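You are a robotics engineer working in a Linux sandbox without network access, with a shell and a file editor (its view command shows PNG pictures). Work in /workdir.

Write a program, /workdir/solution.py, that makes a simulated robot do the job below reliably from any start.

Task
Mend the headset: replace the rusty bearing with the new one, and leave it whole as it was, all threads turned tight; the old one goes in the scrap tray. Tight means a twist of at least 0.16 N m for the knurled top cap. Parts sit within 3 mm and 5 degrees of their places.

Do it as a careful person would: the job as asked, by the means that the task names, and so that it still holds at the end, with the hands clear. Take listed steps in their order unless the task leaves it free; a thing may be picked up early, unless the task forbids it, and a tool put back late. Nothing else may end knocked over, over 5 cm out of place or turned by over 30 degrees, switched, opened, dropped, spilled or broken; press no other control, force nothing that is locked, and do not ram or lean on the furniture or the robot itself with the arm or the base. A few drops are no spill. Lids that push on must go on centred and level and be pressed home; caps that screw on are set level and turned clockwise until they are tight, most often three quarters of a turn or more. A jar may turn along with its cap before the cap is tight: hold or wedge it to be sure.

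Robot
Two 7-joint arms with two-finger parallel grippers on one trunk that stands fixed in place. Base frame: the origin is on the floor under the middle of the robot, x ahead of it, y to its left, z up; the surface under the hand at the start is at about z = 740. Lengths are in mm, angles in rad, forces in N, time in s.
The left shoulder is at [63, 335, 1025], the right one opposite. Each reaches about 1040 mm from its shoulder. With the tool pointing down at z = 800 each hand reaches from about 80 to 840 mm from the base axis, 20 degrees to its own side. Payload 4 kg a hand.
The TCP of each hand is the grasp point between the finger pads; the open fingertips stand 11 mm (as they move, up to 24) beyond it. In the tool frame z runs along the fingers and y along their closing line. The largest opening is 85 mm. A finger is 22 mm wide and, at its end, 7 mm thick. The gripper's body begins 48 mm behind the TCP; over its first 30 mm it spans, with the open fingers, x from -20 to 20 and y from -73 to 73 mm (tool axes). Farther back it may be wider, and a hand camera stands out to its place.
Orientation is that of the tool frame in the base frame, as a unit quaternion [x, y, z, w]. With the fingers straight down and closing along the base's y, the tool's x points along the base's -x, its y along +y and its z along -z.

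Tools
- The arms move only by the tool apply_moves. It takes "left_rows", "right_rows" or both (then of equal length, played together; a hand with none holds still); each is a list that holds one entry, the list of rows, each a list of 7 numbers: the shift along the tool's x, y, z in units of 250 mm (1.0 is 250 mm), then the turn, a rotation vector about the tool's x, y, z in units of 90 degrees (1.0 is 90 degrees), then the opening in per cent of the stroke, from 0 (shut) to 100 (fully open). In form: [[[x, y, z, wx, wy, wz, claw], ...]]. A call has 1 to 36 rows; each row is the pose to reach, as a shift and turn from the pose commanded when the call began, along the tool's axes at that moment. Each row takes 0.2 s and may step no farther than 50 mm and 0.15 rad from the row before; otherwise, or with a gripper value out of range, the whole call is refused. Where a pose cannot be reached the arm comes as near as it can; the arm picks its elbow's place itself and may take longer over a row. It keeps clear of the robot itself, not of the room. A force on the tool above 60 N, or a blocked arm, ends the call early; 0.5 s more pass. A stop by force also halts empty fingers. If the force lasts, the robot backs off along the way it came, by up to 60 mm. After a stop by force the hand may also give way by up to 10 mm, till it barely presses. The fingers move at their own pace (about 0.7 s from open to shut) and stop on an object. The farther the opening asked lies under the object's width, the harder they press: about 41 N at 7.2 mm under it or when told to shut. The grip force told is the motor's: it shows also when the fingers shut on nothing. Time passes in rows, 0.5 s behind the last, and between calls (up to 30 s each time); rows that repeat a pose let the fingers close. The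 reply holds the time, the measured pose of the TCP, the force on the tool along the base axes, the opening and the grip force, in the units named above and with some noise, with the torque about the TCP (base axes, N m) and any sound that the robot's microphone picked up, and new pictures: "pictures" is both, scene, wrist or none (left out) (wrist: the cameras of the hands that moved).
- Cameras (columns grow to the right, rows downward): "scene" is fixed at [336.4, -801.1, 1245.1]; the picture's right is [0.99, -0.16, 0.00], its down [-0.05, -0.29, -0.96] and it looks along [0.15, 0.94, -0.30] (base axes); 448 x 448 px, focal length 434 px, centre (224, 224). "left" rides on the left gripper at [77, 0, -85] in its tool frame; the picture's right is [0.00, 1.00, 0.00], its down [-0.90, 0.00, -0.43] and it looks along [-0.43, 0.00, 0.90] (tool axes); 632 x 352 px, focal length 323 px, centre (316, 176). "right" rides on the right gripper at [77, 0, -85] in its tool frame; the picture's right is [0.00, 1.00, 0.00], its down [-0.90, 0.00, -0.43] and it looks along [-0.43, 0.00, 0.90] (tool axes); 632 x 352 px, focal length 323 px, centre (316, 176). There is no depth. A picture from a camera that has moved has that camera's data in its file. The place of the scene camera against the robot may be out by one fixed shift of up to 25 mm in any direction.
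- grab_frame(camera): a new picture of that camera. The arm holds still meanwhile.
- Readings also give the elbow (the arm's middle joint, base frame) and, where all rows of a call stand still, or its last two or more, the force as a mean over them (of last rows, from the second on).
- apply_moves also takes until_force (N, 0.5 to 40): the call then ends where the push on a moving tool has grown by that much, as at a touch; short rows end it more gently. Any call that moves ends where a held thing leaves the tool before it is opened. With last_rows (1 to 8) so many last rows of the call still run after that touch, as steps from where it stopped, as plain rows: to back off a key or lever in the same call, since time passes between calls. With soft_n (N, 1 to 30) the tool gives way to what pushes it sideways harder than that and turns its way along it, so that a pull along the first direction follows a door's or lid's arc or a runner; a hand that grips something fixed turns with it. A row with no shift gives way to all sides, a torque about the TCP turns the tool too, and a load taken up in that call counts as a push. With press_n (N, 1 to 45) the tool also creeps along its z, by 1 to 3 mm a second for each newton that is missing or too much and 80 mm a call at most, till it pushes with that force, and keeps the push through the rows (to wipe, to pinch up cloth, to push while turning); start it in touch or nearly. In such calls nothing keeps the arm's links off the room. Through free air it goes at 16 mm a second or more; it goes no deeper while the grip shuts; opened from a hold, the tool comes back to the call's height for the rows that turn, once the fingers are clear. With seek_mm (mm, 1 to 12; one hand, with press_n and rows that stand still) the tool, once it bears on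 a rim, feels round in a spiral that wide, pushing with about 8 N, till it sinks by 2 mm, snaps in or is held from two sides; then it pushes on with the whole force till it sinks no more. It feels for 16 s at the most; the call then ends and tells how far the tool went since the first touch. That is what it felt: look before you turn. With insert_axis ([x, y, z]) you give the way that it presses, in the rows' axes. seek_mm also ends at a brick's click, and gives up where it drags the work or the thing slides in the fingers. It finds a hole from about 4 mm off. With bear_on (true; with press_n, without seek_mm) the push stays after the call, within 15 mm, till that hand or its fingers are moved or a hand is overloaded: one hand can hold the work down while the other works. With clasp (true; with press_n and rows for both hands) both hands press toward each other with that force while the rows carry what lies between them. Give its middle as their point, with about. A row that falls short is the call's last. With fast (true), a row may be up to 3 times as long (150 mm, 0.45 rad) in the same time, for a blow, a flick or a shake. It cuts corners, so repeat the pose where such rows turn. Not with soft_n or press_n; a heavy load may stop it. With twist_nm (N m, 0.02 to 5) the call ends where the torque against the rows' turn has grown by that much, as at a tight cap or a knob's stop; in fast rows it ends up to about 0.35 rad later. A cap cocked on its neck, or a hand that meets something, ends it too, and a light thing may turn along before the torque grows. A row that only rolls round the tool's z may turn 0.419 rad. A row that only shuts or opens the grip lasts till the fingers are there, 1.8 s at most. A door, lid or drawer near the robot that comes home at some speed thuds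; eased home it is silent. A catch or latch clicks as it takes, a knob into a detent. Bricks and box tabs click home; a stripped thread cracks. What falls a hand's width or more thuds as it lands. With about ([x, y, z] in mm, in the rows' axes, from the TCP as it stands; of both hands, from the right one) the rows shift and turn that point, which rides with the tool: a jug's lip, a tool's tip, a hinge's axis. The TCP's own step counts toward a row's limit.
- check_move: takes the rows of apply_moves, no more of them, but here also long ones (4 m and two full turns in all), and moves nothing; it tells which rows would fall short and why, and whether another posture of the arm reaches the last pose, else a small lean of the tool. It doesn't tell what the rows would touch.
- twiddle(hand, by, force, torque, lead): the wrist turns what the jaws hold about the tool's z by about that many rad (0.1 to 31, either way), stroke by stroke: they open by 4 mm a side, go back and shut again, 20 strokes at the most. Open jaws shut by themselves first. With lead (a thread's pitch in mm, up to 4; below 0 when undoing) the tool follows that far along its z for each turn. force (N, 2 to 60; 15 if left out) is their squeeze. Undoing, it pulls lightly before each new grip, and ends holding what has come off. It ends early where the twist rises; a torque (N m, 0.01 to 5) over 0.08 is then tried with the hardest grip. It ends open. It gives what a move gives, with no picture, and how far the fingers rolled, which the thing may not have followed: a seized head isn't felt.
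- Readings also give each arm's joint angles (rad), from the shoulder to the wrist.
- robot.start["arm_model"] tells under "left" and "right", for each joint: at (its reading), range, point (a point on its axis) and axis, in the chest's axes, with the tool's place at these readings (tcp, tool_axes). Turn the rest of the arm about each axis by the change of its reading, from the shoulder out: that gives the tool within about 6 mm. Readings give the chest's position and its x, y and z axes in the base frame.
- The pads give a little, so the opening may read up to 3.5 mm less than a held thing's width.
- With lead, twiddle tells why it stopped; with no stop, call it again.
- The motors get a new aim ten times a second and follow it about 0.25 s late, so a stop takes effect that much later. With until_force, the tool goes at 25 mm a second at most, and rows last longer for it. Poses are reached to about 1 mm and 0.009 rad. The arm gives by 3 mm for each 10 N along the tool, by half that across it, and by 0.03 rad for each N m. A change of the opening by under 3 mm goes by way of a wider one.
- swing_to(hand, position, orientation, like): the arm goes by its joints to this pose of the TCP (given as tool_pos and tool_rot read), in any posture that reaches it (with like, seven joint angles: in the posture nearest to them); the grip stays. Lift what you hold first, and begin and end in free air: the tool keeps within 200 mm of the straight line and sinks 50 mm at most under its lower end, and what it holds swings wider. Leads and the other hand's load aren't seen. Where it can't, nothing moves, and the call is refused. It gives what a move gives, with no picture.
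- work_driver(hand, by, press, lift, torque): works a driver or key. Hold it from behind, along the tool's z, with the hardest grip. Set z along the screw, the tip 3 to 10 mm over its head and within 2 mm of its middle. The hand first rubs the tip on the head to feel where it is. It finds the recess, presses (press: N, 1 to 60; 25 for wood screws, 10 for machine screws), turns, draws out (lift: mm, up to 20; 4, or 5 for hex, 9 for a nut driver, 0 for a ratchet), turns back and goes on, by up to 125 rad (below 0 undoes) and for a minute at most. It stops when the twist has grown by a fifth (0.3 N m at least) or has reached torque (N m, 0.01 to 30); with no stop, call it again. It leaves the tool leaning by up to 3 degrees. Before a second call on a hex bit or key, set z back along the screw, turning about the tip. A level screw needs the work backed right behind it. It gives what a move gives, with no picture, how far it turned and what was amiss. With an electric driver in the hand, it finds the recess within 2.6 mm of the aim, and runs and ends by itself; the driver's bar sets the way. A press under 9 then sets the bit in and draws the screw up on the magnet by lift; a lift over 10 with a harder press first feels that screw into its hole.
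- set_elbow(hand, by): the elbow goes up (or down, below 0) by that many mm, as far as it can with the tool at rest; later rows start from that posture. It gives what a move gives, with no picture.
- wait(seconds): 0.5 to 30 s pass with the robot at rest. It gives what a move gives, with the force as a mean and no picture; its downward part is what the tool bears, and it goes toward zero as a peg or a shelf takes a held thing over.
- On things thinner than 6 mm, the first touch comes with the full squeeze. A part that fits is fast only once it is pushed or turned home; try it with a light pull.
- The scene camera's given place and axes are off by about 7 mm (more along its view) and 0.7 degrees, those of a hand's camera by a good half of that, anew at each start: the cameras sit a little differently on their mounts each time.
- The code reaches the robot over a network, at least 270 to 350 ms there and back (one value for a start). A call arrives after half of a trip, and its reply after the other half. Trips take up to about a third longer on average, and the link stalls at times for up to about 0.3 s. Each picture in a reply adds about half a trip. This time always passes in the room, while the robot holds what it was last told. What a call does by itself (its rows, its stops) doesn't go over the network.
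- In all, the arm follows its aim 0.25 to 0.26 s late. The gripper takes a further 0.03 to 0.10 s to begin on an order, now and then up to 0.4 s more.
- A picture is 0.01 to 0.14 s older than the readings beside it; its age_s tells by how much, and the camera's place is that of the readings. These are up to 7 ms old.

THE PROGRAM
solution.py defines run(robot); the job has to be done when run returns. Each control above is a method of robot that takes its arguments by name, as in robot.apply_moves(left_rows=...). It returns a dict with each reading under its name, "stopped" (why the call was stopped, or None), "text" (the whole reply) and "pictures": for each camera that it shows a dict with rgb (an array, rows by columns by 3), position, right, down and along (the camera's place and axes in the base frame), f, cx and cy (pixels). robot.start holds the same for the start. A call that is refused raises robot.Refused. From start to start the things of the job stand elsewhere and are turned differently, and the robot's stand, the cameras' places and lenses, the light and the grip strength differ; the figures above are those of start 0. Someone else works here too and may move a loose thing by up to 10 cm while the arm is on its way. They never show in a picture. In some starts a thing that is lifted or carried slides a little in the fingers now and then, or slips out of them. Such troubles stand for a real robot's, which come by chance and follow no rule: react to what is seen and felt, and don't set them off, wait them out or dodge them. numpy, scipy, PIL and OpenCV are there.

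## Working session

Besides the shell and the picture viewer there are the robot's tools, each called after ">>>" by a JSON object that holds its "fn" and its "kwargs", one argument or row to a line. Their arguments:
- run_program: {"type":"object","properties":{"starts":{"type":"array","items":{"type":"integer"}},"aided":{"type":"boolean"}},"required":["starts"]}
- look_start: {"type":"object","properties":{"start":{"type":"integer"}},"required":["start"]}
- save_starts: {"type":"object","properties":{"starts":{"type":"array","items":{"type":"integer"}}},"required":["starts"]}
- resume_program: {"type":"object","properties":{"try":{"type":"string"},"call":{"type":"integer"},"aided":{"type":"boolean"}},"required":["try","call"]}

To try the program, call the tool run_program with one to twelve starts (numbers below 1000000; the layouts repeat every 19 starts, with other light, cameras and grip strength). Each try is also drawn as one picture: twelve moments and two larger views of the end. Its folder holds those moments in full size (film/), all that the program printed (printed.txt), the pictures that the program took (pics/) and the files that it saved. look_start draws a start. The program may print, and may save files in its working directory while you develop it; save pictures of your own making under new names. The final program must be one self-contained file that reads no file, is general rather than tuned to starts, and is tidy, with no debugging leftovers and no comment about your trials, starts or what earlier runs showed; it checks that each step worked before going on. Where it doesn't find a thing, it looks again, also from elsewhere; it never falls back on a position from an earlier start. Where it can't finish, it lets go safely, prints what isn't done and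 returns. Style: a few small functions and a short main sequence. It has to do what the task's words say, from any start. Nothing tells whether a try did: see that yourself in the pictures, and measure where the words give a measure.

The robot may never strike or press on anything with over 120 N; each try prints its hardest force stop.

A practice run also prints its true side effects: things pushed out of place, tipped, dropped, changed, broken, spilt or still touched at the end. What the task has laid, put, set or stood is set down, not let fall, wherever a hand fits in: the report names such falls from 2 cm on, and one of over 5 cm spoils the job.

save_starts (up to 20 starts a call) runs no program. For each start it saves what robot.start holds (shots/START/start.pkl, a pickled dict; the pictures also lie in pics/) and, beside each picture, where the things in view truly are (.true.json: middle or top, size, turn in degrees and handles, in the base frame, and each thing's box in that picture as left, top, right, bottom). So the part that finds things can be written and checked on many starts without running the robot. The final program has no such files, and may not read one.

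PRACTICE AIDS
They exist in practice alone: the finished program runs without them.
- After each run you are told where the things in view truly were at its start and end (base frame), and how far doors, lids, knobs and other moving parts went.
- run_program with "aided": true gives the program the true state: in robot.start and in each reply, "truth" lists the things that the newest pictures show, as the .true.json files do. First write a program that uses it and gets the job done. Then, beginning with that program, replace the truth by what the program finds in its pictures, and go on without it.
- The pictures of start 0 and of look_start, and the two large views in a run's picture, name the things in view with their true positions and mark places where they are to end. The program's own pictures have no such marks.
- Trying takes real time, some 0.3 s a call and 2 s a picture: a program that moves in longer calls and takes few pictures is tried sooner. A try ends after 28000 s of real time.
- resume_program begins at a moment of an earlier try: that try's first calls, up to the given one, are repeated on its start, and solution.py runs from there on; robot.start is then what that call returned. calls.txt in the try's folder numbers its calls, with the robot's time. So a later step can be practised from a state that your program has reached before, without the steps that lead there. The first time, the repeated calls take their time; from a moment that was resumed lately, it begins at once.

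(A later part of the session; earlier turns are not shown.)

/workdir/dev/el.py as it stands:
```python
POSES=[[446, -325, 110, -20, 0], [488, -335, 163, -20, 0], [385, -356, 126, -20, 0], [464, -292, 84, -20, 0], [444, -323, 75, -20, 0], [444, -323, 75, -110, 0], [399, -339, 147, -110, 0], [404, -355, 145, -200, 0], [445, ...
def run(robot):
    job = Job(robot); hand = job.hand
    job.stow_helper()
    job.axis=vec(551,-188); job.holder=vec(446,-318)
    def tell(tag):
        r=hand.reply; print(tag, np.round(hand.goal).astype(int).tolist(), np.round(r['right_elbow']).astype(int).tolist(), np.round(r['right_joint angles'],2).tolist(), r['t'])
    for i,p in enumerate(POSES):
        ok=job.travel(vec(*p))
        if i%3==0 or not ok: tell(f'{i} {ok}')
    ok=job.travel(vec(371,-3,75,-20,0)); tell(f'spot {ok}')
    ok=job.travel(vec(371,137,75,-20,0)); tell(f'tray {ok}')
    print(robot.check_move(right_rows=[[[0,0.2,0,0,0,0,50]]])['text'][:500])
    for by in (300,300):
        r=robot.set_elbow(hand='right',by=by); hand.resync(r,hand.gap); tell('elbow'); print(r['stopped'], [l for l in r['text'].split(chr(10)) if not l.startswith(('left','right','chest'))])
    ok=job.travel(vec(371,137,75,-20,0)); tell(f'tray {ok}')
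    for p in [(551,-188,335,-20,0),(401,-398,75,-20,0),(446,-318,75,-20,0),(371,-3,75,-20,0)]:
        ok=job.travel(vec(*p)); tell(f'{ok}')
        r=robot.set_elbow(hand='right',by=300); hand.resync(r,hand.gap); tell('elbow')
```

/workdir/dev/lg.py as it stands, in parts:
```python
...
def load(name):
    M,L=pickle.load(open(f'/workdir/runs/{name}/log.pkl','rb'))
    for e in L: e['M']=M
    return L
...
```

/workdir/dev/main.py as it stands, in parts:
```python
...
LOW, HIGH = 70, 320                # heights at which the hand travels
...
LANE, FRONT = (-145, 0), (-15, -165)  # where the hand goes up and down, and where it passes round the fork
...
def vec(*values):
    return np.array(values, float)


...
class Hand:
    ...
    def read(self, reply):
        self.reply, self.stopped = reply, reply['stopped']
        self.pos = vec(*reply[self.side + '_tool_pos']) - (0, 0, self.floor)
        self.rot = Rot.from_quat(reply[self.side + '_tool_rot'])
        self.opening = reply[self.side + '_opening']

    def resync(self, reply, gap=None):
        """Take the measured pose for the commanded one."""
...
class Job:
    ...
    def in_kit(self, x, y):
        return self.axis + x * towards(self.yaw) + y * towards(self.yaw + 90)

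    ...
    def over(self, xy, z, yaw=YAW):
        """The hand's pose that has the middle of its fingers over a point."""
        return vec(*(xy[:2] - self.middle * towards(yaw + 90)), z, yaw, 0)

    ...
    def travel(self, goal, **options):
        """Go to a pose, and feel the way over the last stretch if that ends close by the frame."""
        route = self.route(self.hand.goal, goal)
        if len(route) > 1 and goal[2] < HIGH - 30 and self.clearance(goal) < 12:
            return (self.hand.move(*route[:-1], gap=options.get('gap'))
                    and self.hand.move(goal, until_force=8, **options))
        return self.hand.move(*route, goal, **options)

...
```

>>> {"fn": "run_program", "kwargs": {
  "starts": [110]
}}

```text
start 110: the program ran to its end; ended at 156 s after 53 calls; force stops 0; side effects: none; picture: runs/033_start110/film.png
truly, at the start (base frame, mm): new bearing middle [366.0, -320.0, 765.0], turned -90.0 degrees; black dust cover middle [551.0, -189.0, 982.0], turned -90.0 degrees; gold steerer spacer middle [551.0, -189.0, 993.0], turned -90.0 degrees; orange steerer spacer middle [551.0, -189.0, 1003.0], turned -90.0 degrees; teal collar clamp middle [551.0, -183.0, 1019.0], turned -90.0 degrees; knurled top cap middle [551.0, -189.0, 1031.0], turned -90.0 degrees; rusty bearing middle [551.0, -189.0, 972.0], turned -90.0 degrees; scrap tray top [381.0, 150.0, 756.0], turned 90.0 degrees; purple scooter frame middle [551.0, 113.0, 890.0], turned -90.0 degrees; headset kit board middle [466.0, -20.0, 800.0], turned -90.0 degrees; scrap tray middle [381.0, 150.0, 764.0], turned -90.0 degrees
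truly, at the end (base frame, mm): new bearing middle [366.0, -320.0, 765.0], turned -90.0 degrees; black dust cover middle [551.0, -189.0, 982.0], turned -90.0 degrees; gold steerer spacer middle [551.0, -189.0, 993.0], turned -90.0 degrees; orange steerer spacer middle [551.0, -189.0, 1003.0], turned -90.0 degrees; teal collar clamp middle [551.0, -183.0, 1019.0], turned -90.0 degrees; knurled top cap middle [551.0, -189.0, 1031.0], turned -90.0 degrees; rusty bearing middle [551.0, -189.0, 972.0], turned -90.0 degrees; scrap tray top [381.0, 150.0, 756.0], turned 90.0 degrees; headset kit board middle [466.0, -20.0, 800.0], turned -90.0 degrees; purple scooter frame middle [551.0, 113.0, 890.0], turned -90.0 degrees; scrap tray middle [381.0, 150.0, 764.0], turned -90.0 degrees
0 True [446, -325, 110, -20, 0] [257, -492, 1362] [2.39, -0.66, 2.09, 2.0, 0.74, 0.92, 2.1] 8.3
3 True [464, -292, 84, -20, 0] [300, -469, 1344] [2.55, -0.73, 2.17, 1.96, 0.79, 0.88, 1.99] 13.7
6 True [399, -339, 147, -110, 0] [180, -417, 1423] [2.41, -0.36, 2.32, 2.1, 0.36, 0.83, 0.92] 20.5
9 True [447, -319, 75, -65, 0] [298, -550, 1296] [2.36, -0.89, 1.91, 2.04, 1.03, 1.02, 1.03] 29.9
12 True [352, -371, 96, -20, 0] [216, -630, 1276] [2.02, -0.94, 1.58, 2.3, 1.08, 1.16, 1.72] 36.4
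15 True [548, -190, 335, -90, 0] [317, -396, 1350] [2.83, -0.7, 1.9, 1.13, 0.66, 1.71, 0.85] 45.8
18 True [446, -319, 75, -20, 0] [326, -609, 1190] [2.31, -1.18, 1.6, 2.04, 1.23, 1.37, 1.62] 73.5
21 True [552, -187, 335, -20, 0] [365, -420, 1301] [2.82, -0.87, 1.58, 1.11, 0.92, 1.86, 1.92] 88.6
24 True [379, -47, 75, -20, 0] [449, -350, 1183] [3.06, -1.2, 1.63, 1.91, 1.24, 1.4, 1.0] 102.7
27 True [473, -395, 75, -20, 0] [280, -634, 1216] [2.17, -1.12, 1.7, 1.94, 1.18, 1.3, 1.9] 114.1
spot False [382, -44, 75, -20, 0] [457, -350, 1170] [3.06, -1.23, 1.59, 1.91, 1.26, 1.44, 0.99] 126.9
tray False [382, -44, 75, -20, 0] [457, -350, 1170] [3.06, -1.23, 1.59, 1.91, 1.26, 1.44, 0.99] 128.0
right hand would fall short: row 1 (row 1: joint 1 at its end (1 is at the shoulder); short by 48.0 mm and 0.0 rad; another posture of the arm reaches the last pose)
elbow [383, -44, 74, -20, 0] [448, -348, 1186] [3.06, -1.19, 1.64, 1.91, 1.24, 1.39, 1.0] 129.7
None ['t: 129.7']
elbow [382, -45, 74, -20, 0] [446, -349, 1194] [3.06, -1.18, 1.66, 1.91, 1.23, 1.37, 1.01] 130.9
None ['t: 130.9']
tray False [382, -45, 74, -20, 0] [446, -349, 1194] [3.06, -1.18, 1.66, 1.91, 1.23, 1.37, 1.01] 132.0
True [551, -188, 335, -20, 0] [359, -425, 1307] [2.8, -0.86, 1.6, 1.12, 0.9, 1.85, 1.92] 136.0
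elbow [551, -191, 334, -20, 0] [282, -353, 1381] [2.96, -0.57, 2.34, 1.11, 0.39, 1.61, 2.27] 138.6
True [401, -398, 75, -20, 0] [225, -509, 1369] [2.25, -0.63, 2.23, 2.16, 0.78, 0.72, 2.24] 143.7
elbow [405, -395, 73, -20, 0] [238, -375, 1403] [2.8, -0.46, 3.04, 2.14, 0.09, 0.55, 2.96] 146.3
True [446, -318, 75, -20, 0] [263, -371, 1389] [2.85, -0.52, 2.8, 2.04, 0.29, 0.62, 2.54] 148.7
elbow [443, -320, 75, -20, 0] [263, -371, 1389] [2.86, -0.52, 2.8, 2.04, 0.29, 0.62, 2.54] 149.9
False [381, -45, 77, -20, 0] [452, -348, 1172] [3.06, -1.23, 1.59, 1.9, 1.25, 1.44, 0.99] 155.0
elbow [382, -45, 77, -20, 0] [444, -348, 1195] [3.06, -1.17, 1.66, 1.9, 1.21, 1.37, 1.02] 156.3
```

```bash
cd /workdir && python3 -c "
import pickle,glob,os
import numpy as np
for d in sorted(glob.glob('shots/*/start.pkl'),key=lambda s:int(s.split('/')[1])):
    s=pickle.load(open(d,'rb'))
    print(d.split('/')[1],np.round(s['right_tool_pos']).tolist(),np.round(s['right_joint angles'],2).tolist(),'L',np.round(s['left_tool_pos']).tolist(),np.round(s['left_joint angles'],2).tolist())
" | head -45
```

```text
0 [337.0, -166.0, 1177.0] [0.32, 0.03, -0.22, 1.41, 0.01, 1.7, 2.61] L [353.0, 129.0, 1177.0] [0.57, 0.11, -0.03, 1.32, 0.0, 1.71, 2.54]
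1 [318.0, -201.0, 1248.0] [0.84, -0.02, 0.37, 1.23, 0.01, 1.94, 2.67] L [356.0, 122.0, 1177.0] [0.62, 0.12, 0.01, 1.31, -0.0, 1.71, 2.53]
2 [347.0, -144.0, 1178.0] [0.5, 0.08, -0.08, 1.36, 0.0, 1.7, 2.57] L [360.0, 108.0, 1177.0] [0.62, 0.15, -0.02, 1.27, 0.0, 1.72, 2.5]
3 [342.0, -156.0, 1177.0] [0.53, 0.05, -0.01, 1.39, 0.0, 1.7, 2.59] L [353.0, 131.0, 1177.0] [0.59, 0.1, 0.0, 1.33, 0.0, 1.71, 2.55]
4 [363.0, -98.0, 1177.0] [0.63, 0.17, -0.03, 1.25, 0.0, 1.72, 2.48] L [337.0, 167.0, 1208.0] [0.51, 0.04, -0.02, 1.3, 0.0, 1.8, 2.61]
5 [339.0, -163.0, 1177.0] [0.29, 0.04, -0.26, 1.4, 0.01, 1.7, 2.6] L [353.0, 130.0, 1177.0] [0.52, 0.11, -0.09, 1.32, 0.01, 1.71, 2.53]
6 [358.0, -115.0, 1177.0] [0.57, 0.14, -0.06, 1.29, 0.01, 1.71, 2.51] L [397.0, 233.0, 1177.0] [-0.23, 0.13, -0.6, 1.32, 0.07, 1.71, 2.78]
7 [334.0, -174.0, 1177.0] [0.45, 0.01, -0.06, 1.43, 0.0, 1.7, 2.63] L [342.0, 155.0, 1178.0] [0.5, 0.05, -0.05, 1.39, 0.0, 1.7, 2.59]
8 [364.0, -94.0, 1177.0] [0.63, 0.18, -0.04, 1.24, 0.01, 1.72, 2.48] L [343.0, 154.0, 1177.0] [0.61, 0.05, 0.06, 1.39, -0.0, 1.7, 2.59]
9 [364.0, -95.0, 1177.0] [0.65, 0.18, -0.0, 1.24, 0.0, 1.72, 2.48] L [330.0, 180.0, 1228.0] [0.51, 0.02, 0.0, 1.25, 0.0, 1.87, 2.64]
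10 [370.0, -64.0, 1177.0] [0.66, 0.24, -0.06, 1.16, 0.02, 1.74, 2.42] L [299.0, 228.0, 1236.0] [1.28, -0.15, 0.7, 1.35, 0.1, 1.91, 2.6]
11 [356.0, -121.0, 1177.0] [0.58, 0.12, -0.04, 1.31, 0.0, 1.71, 2.53] L [335.0, 170.0, 1177.0] [0.33, 0.02, -0.2, 1.42, 0.0, 1.7, 2.62]
12 [332.0, -177.0, 1229.0] [0.49, 0.03, -0.02, 1.24, 0.0, 1.87, 2.63] L [346.0, 148.0, 1177.0] [0.58, 0.06, 0.02, 1.37, -0.0, 1.7, 2.58]
13 [341.0, -160.0, 1224.0] [0.52, 0.06, -0.02, 1.22, 0.0, 1.86, 2.6] L [352.0, 132.0, 1177.0] [0.56, 0.1, -0.04, 1.33, 0.0, 1.71, 2.54]
14 [359.0, -111.0, 1177.0] [0.62, 0.14, -0.01, 1.28, 0.0, 1.72, 2.51] L [398.0, 231.0, 1177.0] [-0.38, 0.16, -0.81, 1.32, 0.12, 1.71, 2.74]
15 [354.0, -293.0, 1177.0] [-1.23, 0.32, -1.8, 1.45, 0.32, 1.76, 2.62] L [459.0, 31.0, 1177.0] [0.56, 0.5, -0.19, 0.78, 0.09, 1.87, 2.44]
16 [359.0, -114.0, 1177.0] [0.57, 0.14, -0.07, 1.29, 0.01, 1.72, 2.51] L [372.0, 271.0, 1204.0] [-0.97, 0.3, -1.61, 1.3, 0.32, 1.84, 2.59]
17 [346.0, -147.0, 1177.0] [0.56, 0.07, -0.0, 1.37, 0.0, 1.7, 2.58] L [364.0, 95.0, 1208.0] [0.5, 0.2, -0.21, 1.12, 0.04, 1.83, 2.44]
18 [349.0, -140.0, 1177.0] [0.5, 0.08, -0.08, 1.35, 0.01, 1.71, 2.56] L [361.0, 107.0, 1177.0] [0.6, 0.15, -0.04, 1.27, 0.0, 1.72, 2.5]
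```

```bash
cd /workdir && python3 - <<'E'
s=open('dev/el.py').read()
head=s[:s.index('    for i,p in enumerate(POSES)')]
open('dev/el2.py','w').write(head+'''
    def unwind(kind):
        job.travel(job.over(job.in_kit(*LANE), HIGH + 80)); tell('lane')
        r=hand.reply; j=np.array(r['right_joint angles'])
        like=j*(1,-1,1,1,1,1,1)-np.pi*np.sign(j[0])*vec(1,0,1,0,0,0,0) if kind=='mirror' else vec(0,.4,-.7,1.3,.3,1.7,j[6])
        try:
            r=robot.swing_to(hand='right',position=r['right_tool_pos'],orientation=r['right_tool_rot'],like=like.tolist())
            hand.resync(r,hand.gap); tell('swung '+kind); print(r['stopped'], [l for l in r['text'].split(chr(10)) if not l.startswith(('left','right','chest'))])
            return True
        except robot.Refused as e: print('refused',kind,e)
    tell('start')
    for i,p in enumerate(POSES):
        ok=job.travel(vec(*p))
        if i%4==0 or not ok: tell(f'{i} {ok}')
        if i==(8 if robot.start['right_opening']*10%2<1 else 27) and abs(hand.reply['right_joint angles'][0])>1.7: unwind('mirror') or unwind('easy')
    for k in range(3):
      for p in [(371,-3,75,-20,0),(551,-188,335,-20,0),(371,137,75,-20,0),(551,-188,335,-20,0),(401,-398,75,-20,0),(551,-188,335,-20,0),(446,-318,75,-20,0)]:
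        ok=job.travel(vec(*p))
        if p[2]<100: tell(f'{ok}')
''')
E
cat dev/main.py dev/el2.py > solution.py
```

```text
(no output)
```

>>> {"fn": "run_program", "kwargs": {
  "starts": [110,15,34,1]
}}

```text
start 110: the program ran to its end; ended at 222 s after 58 calls; force stops 0; side effects: none; picture: runs/034_start110/film.png
truly, at the start (base frame, mm): new bearing middle [366.0, -320.0, 765.0], turned -90.0 degrees; black dust cover middle [551.0, -189.0, 982.0], turned -90.0 degrees; gold steerer spacer middle [551.0, -189.0, 993.0], turned -90.0 degrees; orange steerer spacer middle [551.0, -189.0, 1003.0], turned -90.0 degrees; teal collar clamp middle [551.0, -183.0, 1019.0], turned -90.0 degrees; knurled top cap middle [551.0, -189.0, 1031.0], turned -90.0 degrees; rusty bearing middle [551.0, -189.0, 972.0], turned -90.0 degrees; scrap tray top [381.0, 150.0, 756.0], turned 90.0 degrees; purple scooter frame middle [551.0, 113.0, 890.0], turned -90.0 degrees; headset kit board middle [466.0, -20.0, 800.0], turned -90.0 degrees; scrap tray middle [381.0, 150.0, 764.0], turned -90.0 degrees
truly, at the end (base frame, mm): new bearing middle [366.0, -320.0, 765.0], turned -90.0 degrees; black dust cover middle [551.0, -189.0, 982.0], turned -90.0 degrees; gold steerer spacer middle [551.0, -189.0, 993.0], turned -90.0 degrees; orange steerer spacer middle [551.0, -189.0, 1003.0], turned -90.0 degrees; teal collar clamp middle [551.0, -183.0, 1019.0], turned -90.0 degrees; knurled top cap middle [551.0, -189.0, 1031.0], turned -90.0 degrees; rusty bearing middle [551.0, -189.0, 972.0], turned -90.0 degrees; scrap tray top [381.0, 150.0, 756.0], turned 90.0 degrees; headset kit board middle [466.0, -20.0, 800.0], turned -90.0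 degrees; purple scooter frame middle [551.0, 113.0, 890.0], turned -90.0 degrees; threadlock dropper middle [726.0, -560.0, 779.0], turned 90.0 degrees; purple stunt peg middle [816.0, -560.0, 765.0], turned 90.0 degrees
start [361, -285, 425, 0, 0] [119, -473, 1418] [1.9, -0.39, 1.2, 1.48, 0.37, 1.79, 2.5] 0.0
0 True [446, -325, 110, -20, 0] [258, -494, 1360] [2.39, -0.67, 2.09, 2.0, 0.74, 0.92, 2.1] 8.2
4 True [444, -323, 75, -20, 0] [281, -490, 1344] [2.45, -0.72, 2.16, 2.05, 0.83, 0.83, 2.0] 14.8
8 True [445, -325, 75, -200, 0] [269, -419, 1378] [2.66, -0.58, 2.52, 2.04, 0.52, 0.68, -0.82] 26.1
12 True [352, -371, 96, -20, 0] [219, -630, 1275] [2.02, -0.95, 1.58, 2.3, 1.08, 1.16, 1.72] 38.1
16 True [551, -189, 335, -20, 0] [354, -421, 1311] [2.8, -0.83, 1.63, 1.13, 0.87, 1.82, 1.94] 49.9
20 True [402, -397, 75, -90, 0] [223, -596, 1303] [2.08, -0.86, 1.86, 2.17, 1.05, 0.99, 0.73] 83.5
24 True [379, -47, 75, -20, 0] [446, -350, 1189] [3.06, -1.18, 1.64, 1.91, 1.23, 1.38, 1.0] 101.5
lane [406, -188, 400, -20, 0] [258, -458, 1371] [2.54, -0.62, 1.34, 1.41, 0.62, 1.84, 1.72] 117.2
swung mirror [405, -191, 397, -20, 0] [256, -457, 1376] [-0.51, 0.61, -1.72, 1.35, 0.63, 1.83, 1.74] 125.9
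None ['t: 125.9']
28 True [551, -188, 335, -20, 0] [360, -419, 1308] [-0.26, 0.85, -1.47, 1.06, 0.88, 1.84, 1.93] 127.5
True [371, -3, 75, -20, 0] [409, -290, 1254] [0.14, 1.01, -1.22, 1.77, 1.04, 1.17, 1.09] 133.7
True [371, 137, 75, -20, 0] [400, -167, 1213] [0.48, 1.12, -1.16, 1.35, 1.02, 1.31, 1.14] 142.9
True [401, -398, 75, -20, 0] [230, -633, 1260] [-1.03, 0.99, -1.39, 2.11, 1.12, 1.14, 1.87] 153.0
True [446, -318, 75, -20, 0] [307, -574, 1260] [-0.74, 0.99, -1.32, 1.99, 1.09, 1.14, 1.72] 161.4
True [371, -3, 75, -20, 0] [409, -285, 1257] [0.15, 1.0, -1.2, 1.76, 1.03, 1.16, 1.1] 164.2
True [371, 137, 75, -20, 0] [396, -167, 1212] [0.48, 1.11, -1.13, 1.35, 1.0, 1.3, 1.14] 173.2
True [401, -398, 75, -20, 0] [228, -628, 1269] [-1.03, 0.96, -1.36, 2.12, 1.11, 1.11, 1.88] 182.6
True [446, -318, 75, -20, 0] [303, -573, 1269] [-0.75, 0.97, -1.3, 2.0, 1.08, 1.11, 1.74] 191.1
True [371, -3, 75, -20, 0] [404, -285, 1262] [0.16, 0.98, -1.16, 1.76, 1.0, 1.13, 1.13] 193.8
True [371, 137, 75, -20, 0] [394, -164, 1221] [0.48, 1.1, -1.11, 1.35, 0.99, 1.28, 1.16] 202.9
True [401, -398, 75, -20, 0] [230, -622, 1277] [-1.01, 0.95, -1.33, 2.1, 1.09, 1.09, 1.9] 212.2
True [446, -318, 75, -20, 0] [306, -563, 1274] [-0.72, 0.95, -1.27, 1.99, 1.06, 1.09, 1.76] 222.2

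start 15: the program ran to its end; ended at 217 s after 56 calls; force stops 0; side effects: none; picture: runs/034_start15/film.png
truly, at the start (base frame, mm): new bearing middle [366.0, -320.0, 765.0], turned -90.0 degrees; black dust cover middle [551.0, -189.0, 982.0], turned -90.0 degrees; gold steerer spacer middle [551.0, -189.0, 993.0], turned -90.0 degrees; orange steerer spacer middle [551.0, -189.0, 1003.0], turned -90.0 degrees; teal collar clamp middle [551.0, -183.0, 1019.0], turned -90.0 degrees; knurled top cap middle [551.0, -189.0, 1031.0], turned -90.0 degrees; rusty bearing middle [551.0, -189.0, 972.0], turned -90.0 degrees; scrap tray top [381.0, 150.0, 756.0], turned 90.0 degrees; purple scooter frame middle [551.0, 113.0, 890.0], turned -90.0 degrees; headset kit board middle [466.0, -20.0, 800.0], turned -90.0 degrees; scrap tray middle [381.0, 150.0, 764.0], turned -90.0 degrees
truly, at the end (base frame, mm): new bearing middle [366.0, -320.0, 765.0], turned -90.0 degrees; black dust cover middle [551.0, -189.0, 982.0], turned -90.0 degrees; gold steerer spacer middle [551.0, -189.0, 993.0], turned -90.0 degrees; orange steerer spacer middle [551.0, -189.0, 1003.0], turned -90.0 degrees; teal collar clamp middle [551.0, -183.0, 1019.0], turned -90.0 degrees; knurled top cap middle [551.0, -189.0, 1031.0], turned -90.0 degrees; rusty bearing middle [551.0, -189.0, 972.0], turned -90.0 degrees; scrap tray top [381.0, 150.0, 756.0], turned 90.0 degrees; grease pot middle [626.0, -555.0, 762.0], turned -100.0 degrees; headset kit board middle [466.0, -20.0, 800.0], turned -90.0 degrees; threadlock dropper middle [726.0, -560.0, 779.0], turned 90.0 degrees; purple scooter frame middle [551.0, 113.0, 890.0], turned -90.0 degrees;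 purple stunt peg middle [816.0, -560.0, 765.0], turned 90.0 degrees
start [354, -293, 425, 0, 0] [89, -454, 1428] [-1.23, 0.32, -1.8, 1.45, 0.32, 1.76, 2.62] 0.0
0 True [446, -325, 110, -20, 0] [258, -493, 1357] [-0.66, 0.67, -1.0, 1.95, 0.71, 0.92, 2.09] 7.7
4 True [444, -323, 75, -20, 0] [279, -489, 1351] [-0.59, 0.71, -0.91, 2.0, 0.78, 0.82, 2.01] 14.8
8 True [445, -325, 75, -200, 0] [263, -360, 1389] [-0.13, 0.52, -0.19, 2.02, 0.17, 0.62, -0.52] 25.4
12 True [352, -371, 96, -20, 0] [184, -538, 1368] [-1.0, 0.63, -1.19, 2.26, 0.84, 0.82, 2.02] 38.0
16 True [551, -189, 335, -20, 0] [320, -401, 1346] [-0.23, 0.71, -1.17, 1.07, 0.65, 1.71, 2.07] 49.3
20 True [402, -397, 75, -90, 0] [223, -475, 1384] [-0.7, 0.56, -0.69, 2.12, 0.58, 0.66, 1.18] 84.5
24 True [379, -47, 75, -20, 0] [338, -288, 1335] [0.17, 0.76, -0.86, 1.86, 0.74, 0.88, 1.39] 102.7
28 True [551, -188, 335, -20, 0] [313, -393, 1358] [-0.2, 0.68, -1.06, 1.07, 0.59, 1.68, 2.12] 121.5
True [371, -3, 75, -20, 0] [349, -254, 1323] [0.28, 0.8, -0.85, 1.77, 0.74, 0.93, 1.33] 126.9
True [371, 137, 75, -20, 0] [348, -145, 1269] [0.59, 0.96, -0.8, 1.35, 0.72, 1.12, 1.31] 136.0
True [401, -398, 75, -20, 0] [222, -535, 1357] [-0.87, 0.68, -0.97, 2.12, 0.82, 0.78, 2.17] 145.3
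True [446, -318, 75, -20, 0] [283, -493, 1345] [-0.6, 0.72, -0.93, 2.0, 0.8, 0.83, 2.0] 154.3
True [371, -3, 75, -20, 0] [347, -253, 1325] [0.29, 0.79, -0.84, 1.76, 0.72, 0.93, 1.35] 157.2
True [371, 137, 75, -20, 0] [352, -146, 1268] [0.59, 0.97, -0.8, 1.35, 0.71, 1.12, 1.32] 167.3
True [401, -398, 75, -20, 0] [223, -535, 1354] [-0.87, 0.68, -0.96, 2.11, 0.82, 0.78, 2.17] 176.6
True [446, -318, 75, -20, 0] [285, -486, 1346] [-0.58, 0.72, -0.91, 2.0, 0.79, 0.82, 2.0] 185.8
True [371, -3, 75, -20, 0] [345, -256, 1322] [0.29, 0.79, -0.84, 1.78, 0.73, 0.92, 1.35] 189.4
True [371, 137, 75, -20, 0] [349, -146, 1270] [0.59, 0.96, -0.79, 1.36, 0.7, 1.12, 1.32] 199.2
True [401, -398, 75, -20, 0] [219, -531, 1356] [-0.88, 0.67, -0.96, 2.11, 0.8, 0.78, 2.19] 208.6
True [446, -318, 75, -20, 0] [280, -491, 1344] [-0.6, 0.72, -0.93, 2.0, 0.8, 0.83, 2.0] 216.8

start 34: the program ran to its end; ended at 216 s after 58 calls; force stops 0; side effects: none; picture: runs/034_start34/film.png
truly, at the start (base frame, mm): new bearing middle [366.0, -320.0, 765.0], turned -90.0 degrees; black dust cover middle [551.0, -190.0, 982.0], turned -90.0 degrees; gold steerer spacer middle [551.0, -190.0, 993.0], turned -90.0 degrees; orange steerer spacer middle [551.0, -190.0, 1003.0], turned -90.0 degrees; teal collar clamp middle [551.0, -183.0, 1019.0], turned -90.0 degrees; knurled top cap middle [551.0, -190.0, 1031.0], turned -90.0 degrees; rusty bearing middle [551.0, -190.0, 972.0], turned -90.0 degrees; scrap tray top [381.0, 150.0, 756.0], turned 90.0 degrees; purple scooter frame middle [551.0, 113.0, 890.0], turned -90.0 degrees; scrap tray middle [381.0, 150.0, 764.0], turned -90.0 degrees; headset kit board middle [466.0, -20.0, 800.0], turned -90.0 degrees
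truly, at the end (base frame, mm): new bearing middle [366.0, -320.0, 765.0], turned -90.0 degrees; black dust cover middle [551.0, -190.0, 982.0], turned -90.0 degrees; gold steerer spacer middle [551.0, -190.0, 993.0], turned -90.0 degrees; orange steerer spacer middle [551.0, -190.0, 1003.0], turned -90.0 degrees; teal collar clamp middle [551.0, -183.0, 1019.0], turned -90.0 degrees; knurled top cap middle [551.0, -190.0, 1031.0], turned -90.0 degrees; rusty bearing middle [551.0, -190.0, 972.0], turned -90.0 degrees; scrap tray top [381.0, 150.0, 756.0], turned 90.0 degrees; headset kit board middle [466.0, -20.0, 800.0], turned -90.0 degrees; threadlock dropper middle [726.0, -560.0, 779.0], turned 90.0 degrees; purple scooter frame middle [551.0, 113.0, 890.0], turned -90.0 degrees; purple stunt peg middle [816.0, -560.0, 765.0], turned 90.0 degrees
start [385, -252, 425, 0, 0] [113, -406, 1436] [-0.82, 0.23, -1.36, 1.36, 0.23, 1.73, 2.65] 0.0
0 True [446, -325, 110, -20, 0] [251, -477, 1370] [-0.62, 0.62, -0.92, 1.96, 0.64, 0.87, 2.16] 8.2
4 True [444, -323, 75, -20, 0] [277, -473, 1356] [-0.56, 0.68, -0.83, 2.0, 0.72, 0.78, 2.09] 15.3
8 True [445, -325, 75, -200, 0] [262, -354, 1392] [-0.08, 0.51, -0.13, 2.01, 0.1, 0.63, -0.46] 25.7
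12 True [352, -371, 96, -20, 0] [185, -522, 1379] [-0.95, 0.59, -1.1, 2.26, 0.79, 0.76, 2.08] 37.6
16 True [551, -189, 335, -20, 0] [315, -390, 1354] [-0.2, 0.69, -1.1, 1.06, 0.61, 1.7, 2.09] 49.1
20 True [402, -397, 75, -90, 0] [223, -467, 1390] [-0.66, 0.54, -0.64, 2.12, 0.53, 0.64, 1.23] 82.2
24 True [379, -47, 75, -20, 0] [332, -281, 1345] [0.21, 0.73, -0.78, 1.86, 0.68, 0.84, 1.45] 101.7
28 True [551, -188, 335, -20, 0] [307, -380, 1364] [-0.17, 0.65, -0.98, 1.06, 0.53, 1.67, 2.14] 119.0
True [371, -3, 75, -20, 0] [336, -246, 1331] [0.32, 0.76, -0.78, 1.78, 0.67, 0.89, 1.39] 124.2
True [371, 137, 75, -20, 0] [340, -138, 1278] [0.61, 0.94, -0.73, 1.36, 0.66, 1.09, 1.35] 134.2
True [401, -398, 75, -20, 0] [220, -517, 1367] [-0.82, 0.64, -0.88, 2.12, 0.75, 0.72, 2.24] 144.3
True [446, -318, 75, -20, 0] [277, -479, 1354] [-0.56, 0.69, -0.86, 2.0, 0.74, 0.8, 2.06] 154.0
True [371, -3, 75, -20, 0] [334, -247, 1331] [0.32, 0.76, -0.78, 1.78, 0.68, 0.88, 1.38] 156.7
True [371, 137, 75, -20, 0] [340, -140, 1275] [0.61, 0.94, -0.74, 1.35, 0.66, 1.1, 1.35] 168.2
True [401, -398, 75, -20, 0] [220, -523, 1364] [-0.84, 0.65, -0.9, 2.1, 0.76, 0.75, 2.24] 178.5
True [446, -318, 75, -20, 0] [282, -479, 1353] [-0.56, 0.69, -0.87, 1.99, 0.74, 0.81, 2.05] 186.9
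True [371, -3, 75, -20, 0] [336, -246, 1329] [0.32, 0.77, -0.78, 1.78, 0.68, 0.89, 1.37] 189.6
True [371, 137, 75, -20, 0] [346, -140, 1274] [0.61, 0.96, -0.75, 1.35, 0.68, 1.11, 1.34] 198.5
True [401, -398, 75, -20, 0] [219, -518, 1365] [-0.84, 0.64, -0.9, 2.11, 0.75, 0.75, 2.24] 207.7
True [446, -318, 75, -20, 0] [282, -476, 1348] [-0.56, 0.7, -0.86, 2.0, 0.76, 0.79, 2.04] 215.8

start 1: the program ran to its end; ended at 206 s after 56 calls; force stops 0; side effects: none; picture: runs/034_start1/film.png
truly, at the start (base frame, mm): new bearing middle [366.0, -270.0, 765.0], turned -90.0 degrees; black dust cover middle [551.0, -139.0, 982.0], turned -90.0 degrees; gold steerer spacer middle [551.0, -139.0, 993.0], turned -90.0 degrees; orange steerer spacer middle [551.0, -139.0, 1003.0], turned -90.0 degrees; teal collar clamp middle [551.0, -133.0, 1019.0], turned -90.0 degrees; knurled top cap middle [551.0, -139.0, 1031.0], turned -90.0 degrees; rusty bearing middle [551.0, -139.0, 972.0], turned -90.0 degrees; scrap tray top [381.0, 200.0, 756.0], turned 90.0 degrees; purple scooter frame middle [551.0, 163.0, 890.0], turned -90.0 degrees; scrap tray middle [381.0, 200.0, 764.0], turned -90.0 degrees; headset kit board middle [466.0, 30.0, 800.0], turned -90.0 degrees
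truly, at the end (base frame, mm): new bearing middle [366.0, -270.0, 765.0], turned -90.0 degrees; black dust cover middle [551.0, -139.0, 982.0], turned -90.0 degrees; gold steerer spacer middle [551.0, -139.0, 993.0], turned -90.0 degrees; orange steerer spacer middle [551.0, -139.0, 1003.0], turned -90.0 degrees; teal collar clamp middle [551.0, -133.0, 1019.0], turned -90.0 degrees; knurled top cap middle [551.0, -139.0, 1031.0], turned -90.0 degrees; rusty bearing middle [551.0, -139.0, 972.0], turned -90.0 degrees; scrap tray top [381.0, 200.0, 756.0], turned 90.0 degrees; grease pot middle [626.0, -505.0, 762.0], turned -100.0 degrees; threadlock dropper middle [726.0, -510.0, 779.0], turned 90.0 degrees; headset kit board middle [466.0, 30.0, 800.0], turned -90.0 degrees; purple stunt peg middle [816.0, -510.0, 765.0], turned 90.0 degrees; purple scooter frame middle [551.0, 163.0, 890.0], turned -90.0 degrees
start [318, -201, 496, 0, 0] [57, -338, 1446] [0.84, -0.02, 0.37, 1.23, 0.01, 1.94, 2.67] 0.0
0 True [446, -325, 110, -20, 0] [237, -306, 1404] [0.16, 0.44, 0.2, 1.98, -0.13, 0.74, 2.92] 7.7
4 True [444, -323, 75, -20, 0] [264, -332, 1393] [0.02, 0.5, 0.0, 2.03, -0.0, 0.61, 2.78] 13.4
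8 True [445, -325, 75, -200, 0] [272, -206, 1368] [0.55, 0.6, 0.77, 2.04, -0.62, 0.75, 0.26] 23.0
12 True [352, -371, 96, -20, 0] [188, -368, 1426] [-0.23, 0.32, -0.11, 2.27, 0.06, 0.55, 2.87] 34.0
16 True [551, -189, 335, -20, 0] [254, -293, 1393] [0.21, 0.49, -0.13, 1.08, 0.06, 1.57, 2.48] 44.6
20 True [402, -397, 75, -90, 0] [246, -351, 1400] [-0.08, 0.46, 0.16, 2.14, -0.13, 0.56, 1.9] 77.9
24 True [379, -47, 75, -20, 0] [230, -176, 1380] [0.77, 0.57, 0.06, 1.89, -0.05, 0.69, 2.12] 95.1
28 True [551, -188, 335, -20, 0] [258, -302, 1397] [0.16, 0.5, -0.22, 1.09, 0.11, 1.57, 2.43] 112.3
True [371, -3, 75, -20, 0] [253, -179, 1371] [0.7, 0.62, -0.18, 1.79, 0.16, 0.74, 1.84] 117.5
True [371, 137, 75, -20, 0] [254, -94, 1314] [0.89, 0.82, -0.17, 1.38, 0.15, 0.96, 1.7] 126.5
True [401, -398, 75, -20, 0] [230, -410, 1398] [-0.4, 0.47, -0.25, 2.14, 0.2, 0.55, 2.79] 135.8
True [446, -318, 75, -20, 0] [268, -366, 1387] [-0.15, 0.53, -0.24, 2.01, 0.21, 0.63, 2.57] 144.1
True [371, -3, 75, -20, 0] [259, -183, 1366] [0.67, 0.63, -0.21, 1.79, 0.19, 0.74, 1.8] 146.7
True [371, 137, 75, -20, 0] [262, -100, 1312] [0.87, 0.82, -0.21, 1.37, 0.19, 0.97, 1.67] 155.7
True [401, -398, 75, -20, 0] [235, -408, 1401] [-0.4, 0.47, -0.27, 2.13, 0.22, 0.56, 2.76] 165.7
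True [446, -318, 75, -20, 0] [267, -368, 1390] [-0.16, 0.52, -0.26, 2.0, 0.21, 0.64, 2.56] 173.8
True [371, -3, 75, -20, 0] [260, -184, 1366] [0.65, 0.64, -0.24, 1.78, 0.21, 0.76, 1.79] 176.6
True [371, 137, 75, -20, 0] [261, -102, 1310] [0.87, 0.83, -0.21, 1.37, 0.19, 0.97, 1.67] 186.4
True [401, -398, 75, -20, 0] [232, -409, 1402] [-0.41, 0.47, -0.28, 2.13, 0.24, 0.57, 2.75] 196.5
True [446, -318, 75, -20, 0] [269, -370, 1388] [-0.18, 0.53, -0.29, 2.01, 0.25, 0.63, 2.52] 206.2
```

```bash
cd /workdir && grep -H "held .* tilt" runs/02[6-9]*/trace.txt runs/03[0-2]*/trace.txt | grep -v "tilt 0.00" | grep -v "tilt -0.00"| cut -c6-120; grep -c "held .* tilt" runs/032*/trace.txt | tr '\n' ' '; grep -n "put_on(compression" -A75 runs/032_start112/trace.txt | cut -c1-170 | head -130
```

```text
026_start2/trace.txt:     held [0.9, -0.5, 20.9] tilt -0.04
027_start2/trace.txt:     held [1.2, -0.6, 20.9] tilt -0.36
027_start2/trace.txt:     held [4.2, 0.0, 20.1] tilt 36.86
027_start2/trace.txt:     held [3.5, 0.0, 19.3] tilt 35.15
027_start2/trace.txt:     held [-3.6, -0.3, 20.1] tilt -32.90
027_start2/trace.txt:     held [-2.8, -0.2, 21.0] tilt -34.92
028_start23/trace.txt:     held [1.4, -0.0, 20.9] tilt -0.12
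028_start27/trace.txt:     held [2.0, 0.6, 20.8] tilt 0.22
028_start35/trace.txt:     held [0.1, -0.6, 27.1] tilt 0.28
028_start39/trace.txt:     held [0.8, -0.3, 20.9] tilt -0.21
028_start43/trace.txt:     held [-0.3, -0.6, 27.7] tilt 0.12
028_start59/trace.txt:     held [-2.3, 0.4, 20.2] tilt -33.98
029_start35/trace.txt:     held [0.5, -0.6, 20.8] tilt -0.05
029_start35/trace.txt:    held [-0.9, -1.0, 17.8] tilt -17.12
031_start8/trace.txt:     held [1.4, -0.5, 20.8] tilt 0.13
032_start101/trace.txt:     held [1.2, -0.4, 20.8] tilt 0.11
032_start102/trace.txt:     held [1.1, -0.9, 20.9] tilt 0.11
032_start103/trace.txt:     held [1.2, 0.4, 20.8] tilt -0.42
032_start104/trace.txt:     held [0.6, -0.9, 20.9] tilt 0.08
032_start105/trace.txt:     held [0.9, 0.1, 20.9] tilt -0.02
032_start106/trace.txt:     held [0.5, -1.4, 20.9] tilt -0.06
032_start107/trace.txt:     held [0.9, 0.4, 20.8] tilt 0.11
032_start108/trace.txt:     held [0.2, 1.2, 20.8] tilt -0.25
032_start109/trace.txt:     held [0.3, -0.3, 20.9] tilt 0.22
032_start110/trace.txt:     held [0.4, 0.6, 20.9] tilt 0.22
032_start111/trace.txt:     held [0.1, 0.8, 20.8] tilt 0.02
032_start112/trace.txt:     held [-1.3, -0.1, 20.9] tilt 0.23
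032_start112/trace.txt:    held [-2.3, -0.0, 25.0] tilt -16.50
runs/032_start101/trace.txt:9 runs/032_start102/trace.txt:8 runs/032_start103/trace.txt:10 runs/032_start104/trace.txt:9 runs/032_start105/trace.txt:9 runs/032_start106/trace.txt:9 runs/032_start107/trace.txt:9 runs/032_start108/trace.txt:9 runs/032_start109/trace.txt:9 runs/032_start110/trace.txt:22 runs/032_start111/trace.txt:9 runs/032_start112/trace.txt:5 273: > put_on(compression ring)
274-  #138 t516.9    [650.8, -90.5, 319.1] [-20.0, -0.1] F 0.8  op 35.6   PIC38
275-    held [-0.9, -0.2, 23.2] tilt 0.00
276-  > enter(compression ring,276)
277-   #139 t523.2   until_f=4 [651.9, -90.0, 294.9] [-20.0, -0.1] F 0.3  op 35.6 row 12 : TOUCH  
278-   #140 t525.0   until_f=4 [651.6, -89.8, 295.1] [-20.0, -0.1] F 1.6  op 35.6 row 4 : TOUCH  
279-   #141 t542.4   press_n=8 seek_mm=4 [656.1, -89.9, 290.5] [-22.0, -0.0] F 7.9  op 35.2  ['the right tool went since the first touch: [4.5, -0.2, -3.6]'] 
280-  < enter = True
281-  #142 t545.7   until_f=9 [656.1, -91.2, 256.3] [-20.5, -0.1] F 1.3  op 35.2 row 12 : TOUCH  
282-  #143 t547.3    [657.5, -91.1, 256.4] [-20.6, -0.0] F 0.9  op 49.9   
283-  #144 t549.0    [656.9, -90.7, 320.0] [-20.0, -0.1] F 0.7  op 49.9   
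284-  > feel_top(compression ring)
285-   #145 t550.4    [651.2, -89.9, 321.3] [-20.0, -0.1] F 0.8  op 32.7   PIC39
286-   #146 t553.4   until_f=5 [652.1, -90.0, 298.0] [-20.0, -0.1] F 1.5  op 34.3 row 9 : TOUCH  
287-  < feel_top = 277.08
288- < put_on = False
289- > feel_top(compression ring)
290-  #147 t554.6    [651.7, -89.8, 316.0] [-20.0, -0.3] F 0.6  op 32.8 row 2 : the held thing left the tool  PIC40
291-  #148 t557.5   until_f=5 [651.7, -89.9, 296.1] [-20.2, -0.5] F 0.6  op 34.7 row 8 : TOUCH  
292- < feel_top = 275.18
293- > take_off(compression ring,275.18)
294-  > straddle(compression ring,270.58)
295-   #149 t559.0    [651.6, -89.4, 298.9] [-20.2, -0.2] F 0.2  op 49.3   
296-   #150 t560.0    [651.6, -91.2, 297.9] [-19.7, 0.2] F 0.7  op 49.3   
297-   #151 t561.0   until_f=8 [652.1, -90.1, 293.4] [-20.1, 0.0] F 0.5  op 49.3   
298-  #152 t562.5    [651.9, -90.2, 293.7] [-20.1, 0.1] F 0.7  op 35.1   
299-  #153 t565.3   until_f=20 [652.0, -90.0, 320.4] [-19.7, -0.2] F 0.2  op 35.1   
300- < take_off = True
301: > put_on(compression ring)
302-  #154 t566.6    [652.0, -90.1, 320.8] [-19.7, -0.2] F 0.9  op 35.1   PIC41
303-    held [-2.3, -0.0, 25.0] tilt -16.50
304-  > enter(compression ring,276)
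305-   #155 t570.4   until_f=4 [652.2, -90.1, 319.3] [-20.2, 0.9] F 0.6  op 35.1   
306-   #156 t571.5   until_f=4 [652.1, -90.2, 319.5] [-20.2, 0.8] F 0.7  op 35.1   
307-   #157 t572.6   until_f=4 [652.1, -90.2, 319.5] [-20.2, 0.8] F 0.6  op 35.1   
308-   #158 t574.7   until_f=4 [651.6, -90.0, 312.1] [-20.2, 0.9] F 1.0  op 35.1   
309-   #159 t590.5   press_n=8 seek_mm=4 [651.4, -90.2, 285.1] [-20.4, 0.5] F 2.5  op 34.6 row 2 : it sank and bears again, or is held from two sides ['the right tool wen
310-  < enter = True
311-  #160 t592.6   until_f=9 [653.8, -91.1, 269.7] [-19.9, 6.9] F 2.2  op 34.6   
312-  #161 t594.1   until_f=9 [653.8, -91.1, 269.5] [-20.4, 6.8] F 3.3  op 34.6   
313-  #162 t595.7   until_f=9 [653.9, -91.1, 269.6] [-20.4, 7.1] F 3.5  op 34.6   
314-  #163 t596.8   until_f=9 [653.9, -91.2, 269.6] [-20.4, 7.0] F 3.3  op 34.6   
315-  #164 t597.8   until_f=9 [653.9, -91.2, 269.6] [-20.4, 7.0] F 3.2  op 34.6   
316-  #165 t598.9   until_f=9 [653.9, -91.2, 269.6] [-20.4, 7.0] F 3.7  op 34.6   
317-  #166 t599.9   until_f=9 [653.9, -91.2, 269.6] [-20.4, 7.0] F 2.7  op 34.6   
318-  #167 t601.0   until_f=9 [653.9, -91.2, 269.6] [-20.4, 7.0] F 2.9  op 34.6   
319-  #168 t602.1   until_f=9 [653.9, -91.2, 269.6] [-20.4, 7.0] F 3.2  op 34.6   
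320-  #169 t603.6    [653.2, -91.6, 269.7] [-20.5, 7.0] F 0.9  op 50.0   
321-  #170 t604.7    [653.3, -91.5, 271.5] [-20.4, 7.0] F 0.7  op 50.0   
322-  #171 t605.8    [653.3, -91.5, 271.7] [-20.4, 7.0] F 1.1  op 50.0   
323-  #172 t606.8    [653.3, -91.5, 271.7] [-20.4, 7.0] F 0.1  op 50.0   
324-  > feel_top(compression ring)
325-   #173 t608.5    [653.2, -91.0, 271.5] [-20.4, 7.0] F 1.5  op 34.6   PIC42
326-   #174 t609.7    [653.2, -91.0, 271.5] [-20.4, 7.0] F 2.5  op 34.6   PIC43
327-   #175 t611.0    [653.2, -91.0, 271.5] [-20.4, 7.0] F 2.8  op 34.6   PIC44
328-   #176 t614.0   until_f=5 [652.0, -90.3, 247.3] [-20.0, 1.7] F 1.3  op 34.6 row 9 : TOUCH  
329-  < feel_top = 224.08
330- < put_on = False
331- > feel_top(compression ring)
332-  #177 t615.5    [651.4, -90.4, 322.1] [-20.0, -0.3] F 1.0  op 34.6   PIC45
333-  #178 t622.4   until_f=5 [651.4, -90.3, 246.9] [-20.0, -0.1] F 1.7  op 34.6 row 22 : TOUCH  
334- < feel_top = 223.68
335- #179 t623.9    [651.6, -90.6, 246.9] [-20.0, 0.1] F 0.9  op 49.4   
336- #180 t626.0    [651.9, -90.3, 319.9] [-20.0, -0.2] F 0.6  op 49.4   
337- > pick_up(compression ring)
338-  > locate(compression ring)
339-   #181 t628.9    [500.7, -90.1, 239.9] [-20.0, -0.1] F 0.4  op 85.5   PIC46
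340-   #182 t635.2    [461.9, 90.0, 210.1] [-20.0, -0.1] F 0.7  op 85.5   PIC47
341-   #183 t642.5    [482.5, -260.6, 209.8] [-19.9, 0.1] F 1.1  op 85.5   PIC48
342-   #184 t648.6    [500.7, 0.5, 89.3] [-19.8, -25.1] F 0.7  op 85.5   PIC49
343-   #185 t654.4    [501.5, 190.7, 89.1] [-19.8, -25.1] F 0.8  op 85.5   PIC50
344-   #186 t664.3    [506.4, -90.0, 199.7] [-156.6, -0.0] F 1.0  op 85.5   
345-   #187 t670.0    [662.5, -219.9, 199.8] [-269.8, 0.1] F 1.0  op 85.5   PIC51
346-   #188 t678.0    [503.4, 190.1, 149.5] [-290.2, 0.1] F 1.0  op 85.5   PIC52
347-   #189 t688.9    [539.6, -140.7, 319.7] [-154.8, -10.0] F 0.7  op 85.5   
348-   #190 t693.8    [571.1, -190.5, 320.0] [-20.0, -20.2] F 1.1  op 85.5   PIC53
349-   #191 t700.5    [531.4, -239.8, 249.1] [-120.1, 0.1] F 1.0  op 85.5   PIC54
350-   #192 t708.3    [501.6, 39.7, 320.3] [-19.9, -20.1] F 0.2  op 85.5   PIC55
351-> withdraw()
352- #193 t712.2    [501.7, 39.6, 320.0] [-20.0, -20.1] F 0.2  op 85.5   
353- #194 t714.6    [506.4, -89.8, 398.3] [-19.9, 0.0] F 0.7  op 85.5   
```

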